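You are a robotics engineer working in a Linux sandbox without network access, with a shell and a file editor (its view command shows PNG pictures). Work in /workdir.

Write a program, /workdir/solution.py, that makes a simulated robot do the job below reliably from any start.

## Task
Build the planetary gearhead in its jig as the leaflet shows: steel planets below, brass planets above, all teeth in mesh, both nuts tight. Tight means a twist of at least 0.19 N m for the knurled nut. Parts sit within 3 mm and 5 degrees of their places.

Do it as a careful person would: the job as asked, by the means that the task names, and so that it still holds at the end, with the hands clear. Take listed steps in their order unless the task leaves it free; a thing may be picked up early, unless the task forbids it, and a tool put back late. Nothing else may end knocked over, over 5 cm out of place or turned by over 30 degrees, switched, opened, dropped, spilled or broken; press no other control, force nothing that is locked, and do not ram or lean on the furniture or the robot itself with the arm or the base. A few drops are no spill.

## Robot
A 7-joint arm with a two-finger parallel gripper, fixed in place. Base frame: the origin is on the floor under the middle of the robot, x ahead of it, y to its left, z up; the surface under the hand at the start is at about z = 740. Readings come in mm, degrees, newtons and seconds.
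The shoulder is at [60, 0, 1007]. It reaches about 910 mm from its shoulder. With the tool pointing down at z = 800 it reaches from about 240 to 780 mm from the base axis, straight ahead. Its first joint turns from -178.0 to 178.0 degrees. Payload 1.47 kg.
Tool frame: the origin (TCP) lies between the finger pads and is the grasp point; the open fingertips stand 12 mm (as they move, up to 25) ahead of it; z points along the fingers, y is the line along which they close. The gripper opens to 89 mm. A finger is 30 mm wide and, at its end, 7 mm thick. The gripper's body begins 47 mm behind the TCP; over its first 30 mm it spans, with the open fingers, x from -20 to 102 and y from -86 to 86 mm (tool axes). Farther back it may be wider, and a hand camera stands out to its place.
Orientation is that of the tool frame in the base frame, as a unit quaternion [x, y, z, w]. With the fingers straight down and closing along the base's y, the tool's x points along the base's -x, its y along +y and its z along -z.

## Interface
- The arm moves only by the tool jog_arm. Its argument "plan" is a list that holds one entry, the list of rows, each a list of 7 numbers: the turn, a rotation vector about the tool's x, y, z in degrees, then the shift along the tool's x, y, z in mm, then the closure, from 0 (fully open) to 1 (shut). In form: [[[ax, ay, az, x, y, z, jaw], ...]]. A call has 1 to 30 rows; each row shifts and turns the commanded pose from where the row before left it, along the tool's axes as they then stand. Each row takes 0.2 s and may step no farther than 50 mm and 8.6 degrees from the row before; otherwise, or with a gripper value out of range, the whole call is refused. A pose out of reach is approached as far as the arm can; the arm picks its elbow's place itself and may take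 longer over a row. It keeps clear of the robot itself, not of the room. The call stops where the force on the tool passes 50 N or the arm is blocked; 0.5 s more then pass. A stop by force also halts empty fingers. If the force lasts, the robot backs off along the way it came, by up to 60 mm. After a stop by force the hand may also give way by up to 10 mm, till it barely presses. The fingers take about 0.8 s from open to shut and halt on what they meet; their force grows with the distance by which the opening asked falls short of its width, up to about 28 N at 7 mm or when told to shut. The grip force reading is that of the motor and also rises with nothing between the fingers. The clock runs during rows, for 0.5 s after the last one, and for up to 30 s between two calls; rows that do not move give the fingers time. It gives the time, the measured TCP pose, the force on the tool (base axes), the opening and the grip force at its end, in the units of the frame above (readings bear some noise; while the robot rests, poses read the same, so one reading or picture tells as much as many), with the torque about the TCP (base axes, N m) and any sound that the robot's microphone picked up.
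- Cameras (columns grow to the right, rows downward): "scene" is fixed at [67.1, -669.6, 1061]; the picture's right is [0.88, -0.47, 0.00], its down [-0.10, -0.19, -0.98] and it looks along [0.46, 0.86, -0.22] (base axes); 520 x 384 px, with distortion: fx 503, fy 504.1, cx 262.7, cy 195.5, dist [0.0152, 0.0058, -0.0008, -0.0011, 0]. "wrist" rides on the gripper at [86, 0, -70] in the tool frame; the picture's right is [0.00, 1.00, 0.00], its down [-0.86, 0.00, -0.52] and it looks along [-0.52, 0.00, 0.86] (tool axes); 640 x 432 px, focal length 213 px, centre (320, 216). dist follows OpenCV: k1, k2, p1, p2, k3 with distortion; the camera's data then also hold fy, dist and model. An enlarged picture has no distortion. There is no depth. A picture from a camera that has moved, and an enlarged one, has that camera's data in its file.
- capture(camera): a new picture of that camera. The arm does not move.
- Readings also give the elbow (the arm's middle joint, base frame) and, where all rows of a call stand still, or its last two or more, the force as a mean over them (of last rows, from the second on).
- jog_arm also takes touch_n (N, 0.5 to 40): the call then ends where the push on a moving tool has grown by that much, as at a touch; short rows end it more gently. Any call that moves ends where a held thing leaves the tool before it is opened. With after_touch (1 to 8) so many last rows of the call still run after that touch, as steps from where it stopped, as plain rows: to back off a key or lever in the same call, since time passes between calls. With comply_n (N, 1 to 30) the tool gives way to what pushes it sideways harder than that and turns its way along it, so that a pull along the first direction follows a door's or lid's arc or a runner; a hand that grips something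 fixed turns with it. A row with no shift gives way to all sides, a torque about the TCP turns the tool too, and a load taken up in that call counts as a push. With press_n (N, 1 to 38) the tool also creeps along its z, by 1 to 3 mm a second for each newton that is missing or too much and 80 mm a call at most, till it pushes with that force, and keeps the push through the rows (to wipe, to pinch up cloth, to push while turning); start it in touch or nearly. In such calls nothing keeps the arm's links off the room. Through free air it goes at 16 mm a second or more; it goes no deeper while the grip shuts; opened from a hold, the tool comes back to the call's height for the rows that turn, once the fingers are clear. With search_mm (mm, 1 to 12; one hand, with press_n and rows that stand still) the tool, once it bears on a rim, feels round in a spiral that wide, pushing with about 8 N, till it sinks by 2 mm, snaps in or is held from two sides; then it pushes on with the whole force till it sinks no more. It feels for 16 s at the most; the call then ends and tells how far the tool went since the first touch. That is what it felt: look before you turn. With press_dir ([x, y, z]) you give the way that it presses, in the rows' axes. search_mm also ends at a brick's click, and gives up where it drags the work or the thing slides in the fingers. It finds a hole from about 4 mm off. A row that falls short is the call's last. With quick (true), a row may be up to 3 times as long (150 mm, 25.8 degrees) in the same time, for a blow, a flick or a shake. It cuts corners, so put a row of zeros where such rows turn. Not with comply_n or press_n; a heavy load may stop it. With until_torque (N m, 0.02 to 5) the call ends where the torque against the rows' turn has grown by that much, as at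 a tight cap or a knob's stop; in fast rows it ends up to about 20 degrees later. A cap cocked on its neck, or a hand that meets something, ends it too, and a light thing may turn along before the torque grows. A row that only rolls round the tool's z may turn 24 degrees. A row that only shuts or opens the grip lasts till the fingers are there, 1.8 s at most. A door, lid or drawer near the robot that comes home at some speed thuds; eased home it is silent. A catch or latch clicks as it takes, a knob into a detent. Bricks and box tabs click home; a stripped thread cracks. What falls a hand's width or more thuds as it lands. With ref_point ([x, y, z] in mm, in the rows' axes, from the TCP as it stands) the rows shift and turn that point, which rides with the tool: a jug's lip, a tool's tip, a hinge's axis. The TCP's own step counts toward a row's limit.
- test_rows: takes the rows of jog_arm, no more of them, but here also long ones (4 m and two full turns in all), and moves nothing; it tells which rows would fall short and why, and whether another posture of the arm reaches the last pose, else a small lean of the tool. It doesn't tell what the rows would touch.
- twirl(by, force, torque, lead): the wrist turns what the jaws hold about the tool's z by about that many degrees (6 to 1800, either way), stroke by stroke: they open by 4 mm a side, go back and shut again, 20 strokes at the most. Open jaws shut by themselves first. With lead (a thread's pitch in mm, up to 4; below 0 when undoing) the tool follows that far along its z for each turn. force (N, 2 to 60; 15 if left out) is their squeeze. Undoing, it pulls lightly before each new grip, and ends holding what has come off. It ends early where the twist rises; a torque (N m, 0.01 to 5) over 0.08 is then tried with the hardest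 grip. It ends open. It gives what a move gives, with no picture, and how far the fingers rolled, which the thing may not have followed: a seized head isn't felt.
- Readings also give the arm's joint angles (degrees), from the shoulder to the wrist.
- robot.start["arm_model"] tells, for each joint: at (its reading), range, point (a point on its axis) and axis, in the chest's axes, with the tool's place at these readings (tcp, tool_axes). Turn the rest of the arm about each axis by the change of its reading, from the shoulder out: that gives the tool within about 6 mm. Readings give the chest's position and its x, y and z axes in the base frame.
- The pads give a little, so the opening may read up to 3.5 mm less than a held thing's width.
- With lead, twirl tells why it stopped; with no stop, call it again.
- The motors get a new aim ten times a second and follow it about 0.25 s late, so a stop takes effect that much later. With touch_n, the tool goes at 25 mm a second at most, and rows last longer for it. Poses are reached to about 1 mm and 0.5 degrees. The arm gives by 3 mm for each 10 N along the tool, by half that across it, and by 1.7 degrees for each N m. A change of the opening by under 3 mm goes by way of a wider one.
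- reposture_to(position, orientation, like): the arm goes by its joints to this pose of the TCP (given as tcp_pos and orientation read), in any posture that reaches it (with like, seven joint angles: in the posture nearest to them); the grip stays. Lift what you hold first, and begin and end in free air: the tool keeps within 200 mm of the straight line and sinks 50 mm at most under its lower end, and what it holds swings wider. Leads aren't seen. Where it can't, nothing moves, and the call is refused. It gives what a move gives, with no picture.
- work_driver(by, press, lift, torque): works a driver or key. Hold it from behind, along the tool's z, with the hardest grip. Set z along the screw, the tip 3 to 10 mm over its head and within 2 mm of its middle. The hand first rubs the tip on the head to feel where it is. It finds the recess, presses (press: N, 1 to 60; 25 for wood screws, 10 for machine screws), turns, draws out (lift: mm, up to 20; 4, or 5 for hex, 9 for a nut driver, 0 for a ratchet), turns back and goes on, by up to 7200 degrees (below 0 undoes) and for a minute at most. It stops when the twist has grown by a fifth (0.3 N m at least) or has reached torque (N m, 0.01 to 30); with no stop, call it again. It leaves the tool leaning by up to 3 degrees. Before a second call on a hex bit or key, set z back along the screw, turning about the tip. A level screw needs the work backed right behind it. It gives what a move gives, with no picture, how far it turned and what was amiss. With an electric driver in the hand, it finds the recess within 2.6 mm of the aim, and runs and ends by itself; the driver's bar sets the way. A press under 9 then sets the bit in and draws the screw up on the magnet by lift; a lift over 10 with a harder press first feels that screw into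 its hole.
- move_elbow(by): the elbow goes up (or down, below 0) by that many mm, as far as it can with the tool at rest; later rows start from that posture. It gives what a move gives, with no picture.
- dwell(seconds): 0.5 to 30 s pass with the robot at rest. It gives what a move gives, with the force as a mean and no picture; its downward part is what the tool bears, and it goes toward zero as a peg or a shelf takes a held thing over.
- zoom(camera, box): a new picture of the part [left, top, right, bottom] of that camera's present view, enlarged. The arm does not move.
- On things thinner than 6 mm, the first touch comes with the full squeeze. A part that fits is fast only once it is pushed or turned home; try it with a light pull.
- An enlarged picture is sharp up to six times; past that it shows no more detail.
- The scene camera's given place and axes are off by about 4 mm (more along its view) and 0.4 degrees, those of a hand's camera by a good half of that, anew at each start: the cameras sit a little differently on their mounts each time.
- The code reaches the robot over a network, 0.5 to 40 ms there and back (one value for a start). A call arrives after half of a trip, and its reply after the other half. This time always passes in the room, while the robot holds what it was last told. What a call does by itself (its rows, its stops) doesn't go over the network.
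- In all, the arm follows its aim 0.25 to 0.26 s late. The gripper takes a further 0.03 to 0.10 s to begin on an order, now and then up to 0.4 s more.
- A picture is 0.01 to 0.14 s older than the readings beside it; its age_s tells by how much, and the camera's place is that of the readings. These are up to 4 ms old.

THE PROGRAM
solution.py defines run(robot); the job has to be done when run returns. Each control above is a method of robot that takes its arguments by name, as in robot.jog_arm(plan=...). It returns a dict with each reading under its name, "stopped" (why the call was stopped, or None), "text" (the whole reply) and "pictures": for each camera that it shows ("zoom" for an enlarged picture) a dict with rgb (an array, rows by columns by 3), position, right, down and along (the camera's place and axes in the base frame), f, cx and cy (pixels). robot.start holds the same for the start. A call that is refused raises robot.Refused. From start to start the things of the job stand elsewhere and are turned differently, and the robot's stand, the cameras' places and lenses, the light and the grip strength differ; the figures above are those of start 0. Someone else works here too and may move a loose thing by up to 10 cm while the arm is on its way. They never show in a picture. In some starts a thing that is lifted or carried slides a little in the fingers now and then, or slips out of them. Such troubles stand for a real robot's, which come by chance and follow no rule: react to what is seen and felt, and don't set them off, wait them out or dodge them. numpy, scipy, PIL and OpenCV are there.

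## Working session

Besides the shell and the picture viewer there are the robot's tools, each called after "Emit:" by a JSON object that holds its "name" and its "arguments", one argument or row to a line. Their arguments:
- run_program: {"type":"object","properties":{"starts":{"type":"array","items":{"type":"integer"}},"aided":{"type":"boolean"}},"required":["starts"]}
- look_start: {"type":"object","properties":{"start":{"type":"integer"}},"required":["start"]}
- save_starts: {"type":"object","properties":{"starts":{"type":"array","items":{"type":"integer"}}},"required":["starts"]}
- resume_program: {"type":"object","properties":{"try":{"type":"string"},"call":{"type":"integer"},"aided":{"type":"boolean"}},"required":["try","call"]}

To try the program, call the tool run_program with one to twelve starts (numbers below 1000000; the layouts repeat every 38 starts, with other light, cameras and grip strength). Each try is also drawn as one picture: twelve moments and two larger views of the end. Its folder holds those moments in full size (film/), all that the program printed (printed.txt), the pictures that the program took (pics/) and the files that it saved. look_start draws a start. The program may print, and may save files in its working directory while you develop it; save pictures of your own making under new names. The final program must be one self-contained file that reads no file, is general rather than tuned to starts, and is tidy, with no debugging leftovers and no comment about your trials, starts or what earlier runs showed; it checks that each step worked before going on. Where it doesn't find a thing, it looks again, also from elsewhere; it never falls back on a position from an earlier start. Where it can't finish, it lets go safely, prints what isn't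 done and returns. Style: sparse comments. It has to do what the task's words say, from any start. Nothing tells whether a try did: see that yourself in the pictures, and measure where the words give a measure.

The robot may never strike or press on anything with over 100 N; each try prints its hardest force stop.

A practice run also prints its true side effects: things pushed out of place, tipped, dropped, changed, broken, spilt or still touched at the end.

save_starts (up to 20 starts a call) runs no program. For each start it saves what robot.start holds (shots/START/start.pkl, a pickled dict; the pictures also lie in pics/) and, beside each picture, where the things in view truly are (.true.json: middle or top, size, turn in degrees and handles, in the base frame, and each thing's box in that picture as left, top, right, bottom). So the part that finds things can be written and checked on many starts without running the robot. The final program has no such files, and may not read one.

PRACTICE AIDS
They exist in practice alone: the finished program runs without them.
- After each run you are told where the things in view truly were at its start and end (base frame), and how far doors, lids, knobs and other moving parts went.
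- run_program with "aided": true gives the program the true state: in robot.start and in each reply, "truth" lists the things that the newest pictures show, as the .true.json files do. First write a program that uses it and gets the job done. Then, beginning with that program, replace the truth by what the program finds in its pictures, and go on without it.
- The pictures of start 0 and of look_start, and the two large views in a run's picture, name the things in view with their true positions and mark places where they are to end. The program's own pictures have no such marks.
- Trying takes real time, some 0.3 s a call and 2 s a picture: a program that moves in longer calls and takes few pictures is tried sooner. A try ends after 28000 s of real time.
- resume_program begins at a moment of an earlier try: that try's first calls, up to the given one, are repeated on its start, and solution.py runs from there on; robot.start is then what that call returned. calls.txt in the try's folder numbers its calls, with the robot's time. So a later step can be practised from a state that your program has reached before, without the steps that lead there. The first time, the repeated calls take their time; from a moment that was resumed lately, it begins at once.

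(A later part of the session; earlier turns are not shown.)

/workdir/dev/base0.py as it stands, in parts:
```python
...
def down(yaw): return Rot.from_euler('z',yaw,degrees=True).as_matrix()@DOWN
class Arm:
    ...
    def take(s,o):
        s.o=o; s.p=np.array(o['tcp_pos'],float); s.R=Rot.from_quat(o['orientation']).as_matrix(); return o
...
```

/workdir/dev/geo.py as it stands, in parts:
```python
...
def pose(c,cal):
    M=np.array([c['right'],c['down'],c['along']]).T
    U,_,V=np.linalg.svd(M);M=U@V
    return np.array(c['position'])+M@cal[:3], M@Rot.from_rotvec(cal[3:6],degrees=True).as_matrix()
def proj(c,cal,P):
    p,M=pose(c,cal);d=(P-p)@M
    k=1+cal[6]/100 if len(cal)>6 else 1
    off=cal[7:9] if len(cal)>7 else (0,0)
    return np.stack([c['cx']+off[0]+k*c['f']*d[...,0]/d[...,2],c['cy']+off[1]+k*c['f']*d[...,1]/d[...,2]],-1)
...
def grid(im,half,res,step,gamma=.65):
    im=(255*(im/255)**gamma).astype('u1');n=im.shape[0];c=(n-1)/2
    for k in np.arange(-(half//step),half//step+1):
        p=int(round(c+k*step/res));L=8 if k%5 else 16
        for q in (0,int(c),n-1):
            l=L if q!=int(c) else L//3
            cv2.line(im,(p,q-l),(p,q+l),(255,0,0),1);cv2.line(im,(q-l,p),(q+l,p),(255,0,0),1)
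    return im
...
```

Emit:
{"name": "run_program", "arguments": {
  "starts": [0],
  "aided": true
}}

```text
start 0: the program ran to its end; ended at 41 s after 47 calls; force stops 0; side effects: none; picture: runs/007_start0/film.png
truly, at the start (base frame, mm): output housing middle [394.0, 302.0, 788.0], turned -163.0 degrees; output carrier middle [596.0, 5.0, 772.0], turned -130.0 degrees; middle carrier middle [599.0, -119.0, 756.0], turned -18.0 degrees; sun gear middle [396.0, 119.0, 756.0], turned -110.0 degrees; steel planet gear middle [732.0, 148.0, 746.0], turned -15.0 degrees; steel planet gear middle [704.0, 68.0, 746.0], turned 79.0 degrees; steel planet gear middle [703.0, -39.0, 746.0], turned 6.0 degrees; toothed ring middle [629.0, 120.0, 751.0], turned 81.0 degrees; brass planet gear middle [677.0, -177.0, 746.0], turned -111.0 degrees; brass planet gear middle [562.0, -109.0, 746.0], turned 31.0 degrees; brass planet gear middle [704.0, -132.0, 746.0], turned -23.0 degrees; toothed ring middle [387.0, 17.0, 751.0], turned -75.0 degrees; input cover middle [452.0, -150.0, 746.0], turned -49.0 degrees; knurled nut middle [543.0, -207.0, 750.0], turned 134.0 degrees; knurled nut middle [670.0, -84.0, 750.0], turned 48.0 degrees; carrier stand middle [515.0, 245.0, 752.0], turned -90.0 degrees
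truly, at the end (base frame, mm): output housing middle [394.0, 302.0, 788.0], turned -163.0 degrees; output carrier middle [596.0, 5.0, 772.0], turned -130.0 degrees; middle carrier middle [599.0, -119.0, 756.0], turned -18.0 degrees; sun gear middle [396.0, 119.0, 756.0], turned -110.0 degrees; steel planet gear middle [732.0, 148.0, 746.0], turned -15.0 degrees; steel planet gear middle [704.0, 68.0, 746.0], turned 79.0 degrees; steel planet gear middle [703.0, -39.0, 746.0], turned 6.0 degrees; toothed ring middle [629.0, 120.0, 751.0], turned 81.0 degrees; brass planet gear middle [677.0, -177.0, 746.0], turned -111.0 degrees; brass planet gear middle [562.0, -109.0, 746.0], turned 31.0 degrees; brass planet gear middle [704.0, -132.0, 746.0], turned -23.0 degrees; toothed ring middle [387.0, 17.0, 751.0], turned -75.0 degrees; input cover middle [452.0, -150.0, 746.0], turned -49.0 degrees; knurled nut middle [543.0, -207.0, 750.0], turned 134.0 degrees; knurled nut middle [670.0, -84.0, 750.0], turned 48.0 degrees; carrier stand middle [515.0, 245.0, 752.0], turned -90.0 degrees
 -1.3] [-0.15  0.02  0.05] None F [-0.3, -0.1, 0.7] gap 89.0 t 14.0 real 0.9 []
go [396.  228.4 920. ] err [1.7 0.6 0.8] [0.2  0.03 0.36] None F [-0.2, -0.5, -0.3] gap 89.0 t 15.9 real 1.4 []
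go [396.  228.4 848. ] err [ 0.6  -0.    0.21] [ 0.02 -0.05  0.08] None F [-0.3, 0.4, 0.3] gap 89.0 t 16.8 real 0.8 []
go [396.4 228.1 920. ] err [-0.2  0.7  1.3] [ 0.03 -0.23 -0.18] None F [-0.5, -0.1, 0.1] gap 89.0 t 18.9 real 0.9 []
go [ 596.  -124.4  920. ] err [-59.2 110.   -2.5] [ 3.084e+01 -3.000e-02  4.436e+01] None F [-0.5, 0.1, -0.1] gap 89.0 t 23.2 real 3.3 []
go [ 596.  -124.4  864. ] err [-58.4  107.8   52.21] [30.75 -0.08 44.42] None F [-1.1, 0.4, -0.3] gap 89.0 t 23.9 real 1.3 []
go [537.4 -16.5 920. ] err [ 0.1 -0.8  0.3] [0.14 0.02 0.07] None F [0.6, 0.1, -0.4] gap 89.0 t 25.7 real 0.6 []
go [ 599.  -248.4  920. ] err [-61.6 231.3   0.4] [30.73  0.1  44.34] None F [-0.3, -0.3, 0.1] gap 89.0 t 26.4 real 0.7 []
go [ 599.  -248.4  848. ] err [-61.6  231.3   72.41] [30.73  0.1  44.34] None F [0.1, 0.8, 0.5] gap 89.0 t 27.1 real 0.6 []
go [537.4 -17.1 920. ] err [ 1.  -0.4 -0.6] [0. 0. 0.] None F [0.2, -0.3, -0.6] gap 89.0 t 28.8 real 0.6 []
go [ 543.  -336.4  920. ] err [ -4.6 318.9  -0.6] [30.73  0.1  44.34] None F [-1.0, 0.3, -0.1] gap 89.0 t 29.5 real 1.1 []
go [ 543.  -336.4  842. ] err [ -4.6  318.9   77.41] [30.73  0.1  44.34] None F [0.2, 0.2, -1.1] gap 89.0 t 30.2 real 0.7 []
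go [538.4 -17.5 920. ] err [-1.   0.3  0.4] [0. 0. 0.] None F [-0.3, -0.2, -0.6] gap 89.0 t 32.0 real 0.6 []
go [ 452.  -279.4  920. ] err [ 85.5 262.2   0.4] [30.8  -0.   44.26] None F [-0.2, -0.4, 0.4] gap 89.0 t 32.7 real 0.7 []
go [ 452.  -279.4  838. ] err [ 85.5  262.2   82.41] [30.73  0.1  44.34] None F [0.6, 0.4, 0.0] gap 89.0 t 33.4 real 0.7 []
go [537.5 -17.2 920. ] err [-0.9  0.5 -2. ] [0.14 0.02 0.07] None F [-0.7, 0.0, 0.0] gap 89.0 t 35.2 real 0.5 []
go [ 387.  -112.4  920. ] err [149.6  95.8  -1.7] [30.8  -0.   44.26] None F [0.1, 0.6, -0.2] gap 89.0 t 35.9 real 0.5 []
go [ 387.  -112.4  842. ] err [149.6   95.8   76.31] [30.8  -0.   44.26] None F [-1.0, 0.2, -1.1] gap 89.0 t 36.6 real 0.6 []
go [536.6 -16.6 920. ] err [-0.2  0.4 -0.3] [0.11 0.16 0.12] None F [0.7, 0.1, 0.1] gap 89.0 t 38.3 real 0.6 []
go [ 562.  -238.4  920. ] err [-2.560e+01  2.222e+02 -2.000e-01] [30.77  0.08 44.44] None F [-0.8, 0.4, 0.8] gap 89.0 t 39.0 real 0.6 []
go [ 562.  -238.4  838. ] err [-25.6  222.2   81.81] [30.77  0.08 44.44] None F [-0.3, 0.4, -0.8] gap 89.0 t 39.7 real 0.6 []
```

```bash
cd /workdir; cat >> dev/geo.py <<'E'
def side(c,cal,P,half,res):
    p,M=pose(c,cal);d=(np.array(P)-p)[:2];d/=np.linalg.norm(d);r=np.array([d[1],-d[0],0])
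    n=int(2*half/res); g=(np.arange(n)-(n-1)/2)*res
    X,Y=np.meshgrid(g,-g)
    uv=proj(c,cal,np.array(P)+X[...,None]*r+Y[...,None]*[0,0,1]).astype('f4')
    return cv2.remap(c['rgb'],uv[...,0],uv[...,1],cv2.INTER_CUBIC)
E
cat > /tmp/g.py <<'E'
import sys;sys.path.insert(0,'dev')
from geo import *
cal=np.load('/tmp/cal0_6.npy')
B=pickle.load(open('runs/007_start0/log.pkl','rb'))
o=[grid(side(B[0]['pic'],cal,[540.3,51.1,769.6],50,1/6),50,1/6,2),grid(side(B[1]['pic'],cal,[394.4,302.7,789.6],50,1/6),50,1/6,2),grid(side(B[2]['pic'],cal,[396.1,119.9,759.6],25,1/12),25,1/12,1)]
cv2.imwrite('/tmp/a.png',np.hstack(o)[...,::-1])
E
python3 /tmp/g.py
```

```text
(no output)
```

View /tmp/a.png

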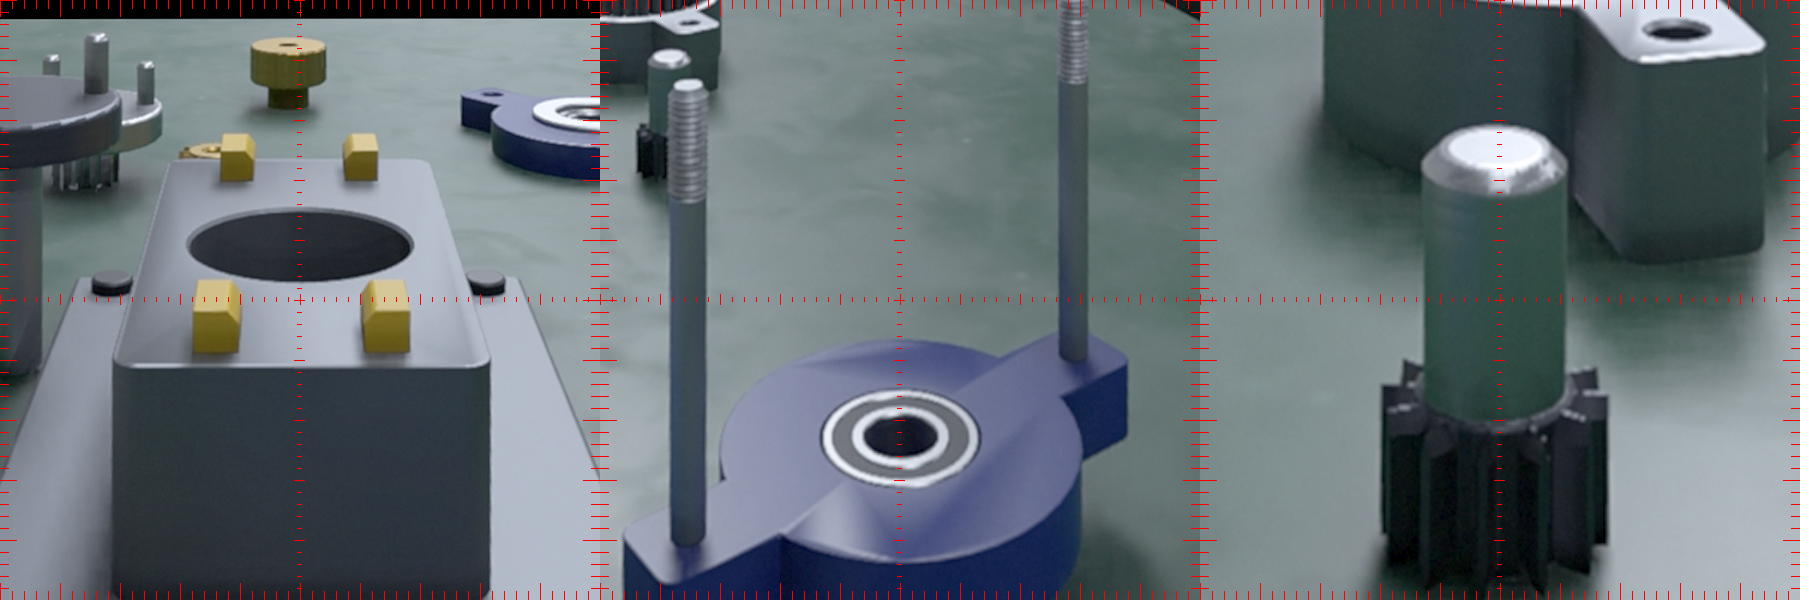

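```bash
cd /workdir
cat dev/base0.py > solution.py; cat >> solution.py <<'E'
def run(robot):
    a=Arm(robot)
    a.take(robot.reposture_to(position=[515,50,950],orientation=list(Rot.from_matrix(down(-90)).as_quat()),like=[0,0,0,110,0,70,-90]))
    cp=np.array([515,50,950.]);cR=down(-90)
    def j(rows,**k):
        nonlocal cp,cR
        o=a.take(robot.jog_arm(plan=[[list(map(float,r)) for r in rows]],**k))
        for r in rows:
            cp=cp+cR@np.array(r[3:6]);cR=cR@Rot.from_rotvec(r[:3],degrees=True).as_matrix()
        return a.p-cp
    def ser(name,f,n):
        E=np.array([f(i) for i in range(n)])
        print(name,'std',E.std(0).round(2),'dstd',np.diff(E,axis=0).std(0).round(2));print('  ',' '.join('%.1f,%.1f,%.1f'%tuple(e) for e in E))
    Z=[0]*7
    ser('comply1',lambda i:j([[0,0,0,0,0,1,0]],comply_n=30),20)
    ser('plain1',lambda i:j([[0,0,0,0,0,-1,0]]),20)
    ser('comply10',lambda i:j([[0,0,0,0,0,2.5*(-1)**i,0]]*4,comply_n=30),16)
    ser('plain10',lambda i:j([[0,0,0,0,0,2.5*(-1)**i,0]]*4),16)
    ser('complyx',lambda i:j([[0,0,0,.5*(-1)**(i//2),.5*(-1)**i,0,0]],comply_n=30),16)
    ser('plainx',lambda i:j([[0,0,0,.5*(-1)**(i//2),.5*(-1)**i,0,0]]),16)
    ser('plainx.1',lambda i:j([[0,0,0,.1,0,0,0]]),16)
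    ser('press',lambda i:j([Z]*3,press_n=5),6)
    print(a.o['text'])
E
```

```text
(no output)
```

Emit:
{"name": "run_program", "arguments": {
  "starts": [0],
  "aided": true
}}

```text
start 0: the program ran to its end; ended at 114 s after 127 calls; force stops 0; side effects: none; picture: runs/008_start0/film.png
truly, at the start (base frame, mm): output housing middle [394.0, 302.0, 788.0], turned -163.0 degrees; output carrier middle [596.0, 5.0, 772.0], turned -130.0 degrees; middle carrier middle [599.0, -119.0, 756.0], turned -18.0 degrees; sun gear middle [396.0, 119.0, 756.0], turned -110.0 degrees; steel planet gear middle [732.0, 148.0, 746.0], turned -15.0 degrees; steel planet gear middle [704.0, 68.0, 746.0], turned 79.0 degrees; steel planet gear middle [703.0, -39.0, 746.0], turned 6.0 degrees; toothed ring middle [629.0, 120.0, 751.0], turned 81.0 degrees; brass planet gear middle [677.0, -177.0, 746.0], turned -111.0 degrees; brass planet gear middle [562.0, -109.0, 746.0], turned 31.0 degrees; brass planet gear middle [704.0, -132.0, 746.0], turned -23.0 degrees; toothed ring middle [387.0, 17.0, 751.0], turned -75.0 degrees; input cover middle [452.0, -150.0, 746.0], turned -49.0 degrees; knurled nut middle [543.0, -207.0, 750.0], turned 134.0 degrees; knurled nut middle [670.0, -84.0, 750.0], turned 48.0 degrees; carrier stand middle [515.0, 245.0, 752.0], turned -90.0 degrees
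truly, at the end (base frame, mm): output housing middle [394.0, 302.0, 788.0], turned -163.0 degrees; output carrier middle [596.0, 5.0, 772.0], turned -130.0 degrees; middle carrier middle [599.0, -119.0, 756.0], turned -18.0 degrees; sun gear middle [396.0, 119.0, 756.0], turned -110.0 degrees; steel planet gear middle [732.0, 148.0, 746.0], turned -15.0 degrees; steel planet gear middle [704.0, 68.0, 746.0], turned 79.0 degrees; steel planet gear middle [703.0, -39.0, 746.0], turned 6.0 degrees; toothed ring middle [629.0, 120.0, 751.0], turned 81.0 degrees; brass planet gear middle [677.0, -177.0, 746.0], turned -111.0 degrees; brass planet gear middle [562.0, -109.0, 746.0], turned 31.0 degrees; brass planet gear middle [704.0, -132.0, 746.0], turned -23.0 degrees; toothed ring middle [387.0, 17.0, 751.0], turned -75.0 degrees; input cover middle [452.0, -150.0, 746.0], turned -49.0 degrees; knurled nut middle [543.0, -207.0, 750.0], turned 134.0 degrees; knurled nut middle [670.0, -84.0, 750.0], turned 48.0 degrees; carrier stand middle [515.0, 245.0, 752.0], turned -90.0 degrees
 0.34] dstd [0.13 0.16 0.38]
   0.4,0.4,0.0 0.4,0.4,-0.1 0.4,0.4,-0.2 0.2,0.5,-0.2 0.2,0.3,-0.6 0.3,0.3,0.5 0.2,0.3,0.6 0.2,0.4,0.5 0.2,0.2,0.2 0.1,0.4,0.2 0.2,0.3,0.1 0.0,0.0,0.0 0.1,0.3,-0.1 -0.1,0.5,-0.3 0.0,0.2,-0.3 0.0,0.2,-0.3 -0.4,0.2,-0.4 -0.3,0.2,0.6 -0.2,0.1,0.3 -0.3,0.2,0.2
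plain1 std [0.48 0.5  0.69] dstd [0.69 0.52 0.6 ]
   -0.3,0.2,0.3 -0.1,0.2,0.7 0.8,-0.4,0.7 -0.8,-0.4,0.6 -0.5,-0.9,0.9 -0.1,0.3,-0.3 -0.5,0.4,-0.5 -0.3,0.1,-0.5 -0.5,0.1,-0.9 0.3,-0.7,-0.4 0.3,-0.6,-1.5 -0.7,0.0,-1.2 0.2,0.8,-1.2 0.8,0.4,0.1 -0.1,0.8,0.2 -0.5,-0.1,-0.8 0.6,-0.5,-0.8 0.4,-0.7,0.0 0.3,-0.6,0.2 0.4,-0.5,0.3
comply10 std [0.24 0.11 0.18] dstd [0.37 0.15 0.28]
   -0.1,-0.4,0.6 0.9,-0.2,0.9 0.4,0.0,0.6 0.3,-0.1,0.8 0.4,-0.2,0.7 0.5,-0.2,1.0 0.7,0.0,0.5 0.2,-0.3,0.6 0.5,-0.2,0.6 0.2,-0.3,0.6 0.4,-0.2,0.5 0.3,-0.3,0.9 0.6,-0.4,0.4 0.6,-0.2,0.6 0.3,-0.2,0.3 0.1,-0.2,0.5
plain10 std [0.57 0.61 0.64] dstd [0.87 0.82 0.7 ]
   0.5,-0.5,1.2 0.4,-0.4,1.4 -0.3,-0.8,0.3 0.2,-1.1,-0.2 -0.1,-0.3,0.1 0.6,-0.6,1.1 -0.3,-0.4,1.9 1.2,1.0,0.5 0.4,-0.2,0.3 0.9,-0.2,1.2 1.0,-0.9,0.3 -0.6,0.7,-0.3 -0.5,-0.1,-0.1 1.1,0.8,-0.1 0.4,0.6,0.3 1.0,-0.4,0.0
complyx std [0.23 0.34 0.07] dstd [0.42 0.54 0.08]
   0.8,0.3,-0.2 1.3,-0.3,-0.3 0.8,0.2,-0.2 0.8,-0.3,-0.3 0.8,0.5,-0.1 1.3,-0.1,-0.1 0.8,0.4,-0.1 0.8,-0.2,-0.1 0.7,0.0,-0.2 1.1,-0.6,-0.3 0.6,-0.1,-0.2 1.1,0.4,-0.2 0.6,-0.1,-0.2 1.1,-0.6,-0.2 0.6,-0.1,-0.2 1.1,0.4,-0.2
plainx std [0.36 0.39 0.53] dstd [0.47 0.61 0.6 ]
   0.6,-0.1,-0.2 1.6,0.6,0.0 1.1,1.0,0.0 1.2,0.5,-0.1 0.7,0.0,1.0 0.6,1.0,1.0 1.0,0.8,0.1 1.1,0.2,0.1 1.4,1.2,0.1 1.9,0.6,0.1 1.1,0.8,1.2 1.3,0.3,1.1 1.2,0.5,0.2 0.7,0.7,0.2 0.6,-0.2,0.3 1.2,0.5,1.5
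plainx.1 std [0.38 0.6  0.26] dstd [0.4  0.35 0.31]
   0.5,-0.7,0.3 1.3,0.0,0.3 0.3,0.8,0.3 0.8,1.3,0.4 0.8,1.1,0.3 0.8,1.0,0.3 0.8,0.9,0.3 0.8,0.8,0.3 0.8,0.7,0.3 0.8,0.6,0.3 0.8,0.5,0.3 0.8,0.4,0.3 1.5,-0.2,0.0 1.4,-0.3,-0.1 1.7,-0.4,-0.7 1.5,-0.3,0.3
press std [ 0.19  0.09 10.7 ] dstd [0.27 0.14 0.19]
   1.3,0.1,-6.9 1.1,-0.1,-13.0 1.4,-0.0,-19.4 1.3,-0.1,-25.4 1.2,0.1,-31.9 1.7,0.1,-38.2
t: 113.8
tcp_pos: [516.7, 51.7, 911.8]
orientation: [0.707, 0.707, 0.0, 0.001]
force: [-1.0, 0.2, -0.7]
mean force: [-0.16, 0.08, -0.27]
moment: [-0.03, -0.01, -0.03]
finger_gap: 89.0
gripper_force: 0.1
joint angles: [8.0, 1.7, -1.5, 124.6, 0.0, 53.7, -83.5]
elbow: [121.1, 6.0, 1296.0]
joints allow a turn about the tool's z of: [250.0, -90.0]
chest position: [-0.0, -0.1, 1007.0]
chest axes: [[1.0, 0.0, 0.0], [0.0, 1.0, 0.0], [0.0, 0.0, 1.0]]
```

```bash
cd /workdir; head -16 $(ls -d runs/* | tail -1)/printed.txt
```

```text
comply1 std [0.23 0.13 0.34] dstd [0.13 0.16 0.38]
   0.4,0.4,0.0 0.4,0.4,-0.1 0.4,0.4,-0.2 0.2,0.5,-0.2 0.2,0.3,-0.6 0.3,0.3,0.5 0.2,0.3,0.6 0.2,0.4,0.5 0.2,0.2,0.2 0.1,0.4,0.2 0.2,0.3,0.1 0.0,0.0,0.0 0.1,0.3,-0.1 -0.1,0.5,-0.3 0.0,0.2,-0.3 0.0,0.2,-0.3 -0.4,0.2,-0.4 -0.3,0.2,0.6 -0.2,0.1,0.3 -0.3,0.2,0.2
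plain1 std [0.48 0.5  0.69] dstd [0.69 0.52 0.6 ]
   -0.3,0.2,0.3 -0.1,0.2,0.7 0.8,-0.4,0.7 -0.8,-0.4,0.6 -0.5,-0.9,0.9 -0.1,0.3,-0.3 -0.5,0.4,-0.5 -0.3,0.1,-0.5 -0.5,0.1,-0.9 0.3,-0.7,-0.4 0.3,-0.6,-1.5 -0.7,0.0,-1.2 0.2,0.8,-1.2 0.8,0.4,0.1 -0.1,0.8,0.2 -0.5,-0.1,-0.8 0.6,-0.5,-0.8 0.4,-0.7,0.0 0.3,-0.6,0.2 0.4,-0.5,0.3
comply10 std [0.24 0.11 0.18] dstd [0.37 0.15 0.28]
   -0.1,-0.4,0.6 0.9,-0.2,0.9 0.4,0.0,0.6 0.3,-0.1,0.8 0.4,-0.2,0.7 0.5,-0.2,1.0 0.7,0.0,0.5 0.2,-0.3,0.6 0.5,-0.2,0.6 0.2,-0.3,0.6 0.4,-0.2,0.5 0.3,-0.3,0.9 0.6,-0.4,0.4 0.6,-0.2,0.6 0.3,-0.2,0.3 0.1,-0.2,0.5
plain10 std [0.57 0.61 0.64] dstd [0.87 0.82 0.7 ]
   0.5,-0.5,1.2 0.4,-0.4,1.4 -0.3,-0.8,0.3 0.2,-1.1,-0.2 -0.1,-0.3,0.1 0.6,-0.6,1.1 -0.3,-0.4,1.9 1.2,1.0,0.5 0.4,-0.2,0.3 0.9,-0.2,1.2 1.0,-0.9,0.3 -0.6,0.7,-0.3 -0.5,-0.1,-0.1 1.1,0.8,-0.1 0.4,0.6,0.3 1.0,-0.4,0.0
complyx std [0.23 0.34 0.07] dstd [0.42 0.54 0.08]
   0.8,0.3,-0.2 1.3,-0.3,-0.3 0.8,0.2,-0.2 0.8,-0.3,-0.3 0.8,0.5,-0.1 1.3,-0.1,-0.1 0.8,0.4,-0.1 0.8,-0.2,-0.1 0.7,0.0,-0.2 1.1,-0.6,-0.3 0.6,-0.1,-0.2 1.1,0.4,-0.2 0.6,-0.1,-0.2 1.1,-0.6,-0.2 0.6,-0.1,-0.2 1.1,0.4,-0.2
plainx std [0.36 0.39 0.53] dstd [0.47 0.61 0.6 ]
   0.6,-0.1,-0.2 1.6,0.6,0.0 1.1,1.0,0.0 1.2,0.5,-0.1 0.7,0.0,1.0 0.6,1.0,1.0 1.0,0.8,0.1 1.1,0.2,0.1 1.4,1.2,0.1 1.9,0.6,0.1 1.1,0.8,1.2 1.3,0.3,1.1 1.2,0.5,0.2 0.7,0.7,0.2 0.6,-0.2,0.3 1.2,0.5,1.5
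plainx.1 std [0.38 0.6  0.26] dstd [0.4  0.35 0.31]
   0.5,-0.7,0.3 1.3,0.0,0.3 0.3,0.8,0.3 0.8,1.3,0.4 0.8,1.1,0.3 0.8,1.0,0.3 0.8,0.9,0.3 0.8,0.8,0.3 0.8,0.7,0.3 0.8,0.6,0.3 0.8,0.5,0.3 0.8,0.4,0.3 1.5,-0.2,0.0 1.4,-0.3,-0.1 1.7,-0.4,-0.7 1.5,-0.3,0.3
press std [ 0.19  0.09 10.7 ] dstd [0.27 0.14 0.19]
   1.3,0.1,-6.9 1.1,-0.1,-13.0 1.4,-0.0,-19.4 1.3,-0.1,-25.4 1.2,0.1,-31.9 1.7,0.1,-38.2
```

```bash
cd /workdir
cat > /tmp/g.py <<'E'
import sys;sys.path.insert(0,'dev')
from geo import *
from scipy.spatial import ConvexHull
cal=np.load('/tmp/cal0_6.npy')
B=pickle.load(open('runs/006_start0/log.pkl','rb'))
J=[e['pic'] for e in B if e['tag']=='jig']
def verts(d,su,sv):
    u0,u1,v0,v1,h,cw,ch=d
    return np.array([[su*u,sv*v,z] for u in (u0,u1) for v,z in ((v0,0),(v1,0),(v1,h),(v0+cw,h),(v0,h-ch))])
def world(x,V): return V@Rot.from_euler('z',x[3],degrees=True).as_matrix().T+x[:3]
def sd(poly,q):
    e=ConvexHull(poly).equations; return (q@e[:,:2].T+e[:,2]).max(1)
x=np.r_[540.3,51.1,778.7,90,33.5,45.5,8.5,14.5,6,2,2,cal]
D=[]
for c in J:
    im=c['rgb'].astype('f4');y=(im[...,0]+im[...,1])/2-im[...,2]
    up=cv2.resize(y,None,fx=4,fy=4,interpolation=cv2.INTER_CUBIC)
    for su in(-1,1):
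        for sv in(-1,1):
            pc=proj(c,cal,world(x,verts(x[4:11],su,sv)))
            if pc.min()<5 or pc[:,0].max()>635 or pc[:,1].max()>427: continue
            m=pc.mean(0);top=y[int(m[1]),int(m[0])]
            for k in cv2.findContours((up>top*.35).astype('u1'),cv2.RETR_EXTERNAL,cv2.CHAIN_APPROX_NONE)[0]:
                q=(k[::6,0]+.5)/4-.5
                if len(q)>20 and np.linalg.norm(q.mean(0)-m)<12: D.append((c,su,sv,q))
print(len(D))
def res(x,free):
    return np.concatenate([sd(proj(c,x[11:],world(x,verts(x[4:11],su,sv))),q) for c,su,sv,q in D]+[(x[11:]-cal)*(0.01 if free else 1e3)])
for free in (0,1):
    s=least_squares(res,x,args=(free,),loss='soft_l1',f_scale=.5);print(s.x,np.median(abs(s.fun)))
print(cal)
E
python3 /tmp/g.py
```

```text
40
[540.359  51.187 780.244  89.992  34.197  45.963   8.738  14.918   5.588   1.421   2.233  -0.91    1.257   0.585   0.121  -0.06    0.066] 0.4280413153996392
[540.359  51.178 779.991  89.939  34.184  45.94    8.74   14.914   5.571   1.346   2.216  -0.921   0.534   0.783  -0.018  -0.071   0.115] 0.39556256644766563
[-0.91   1.257  0.585  0.109 -0.095  0.065]
```

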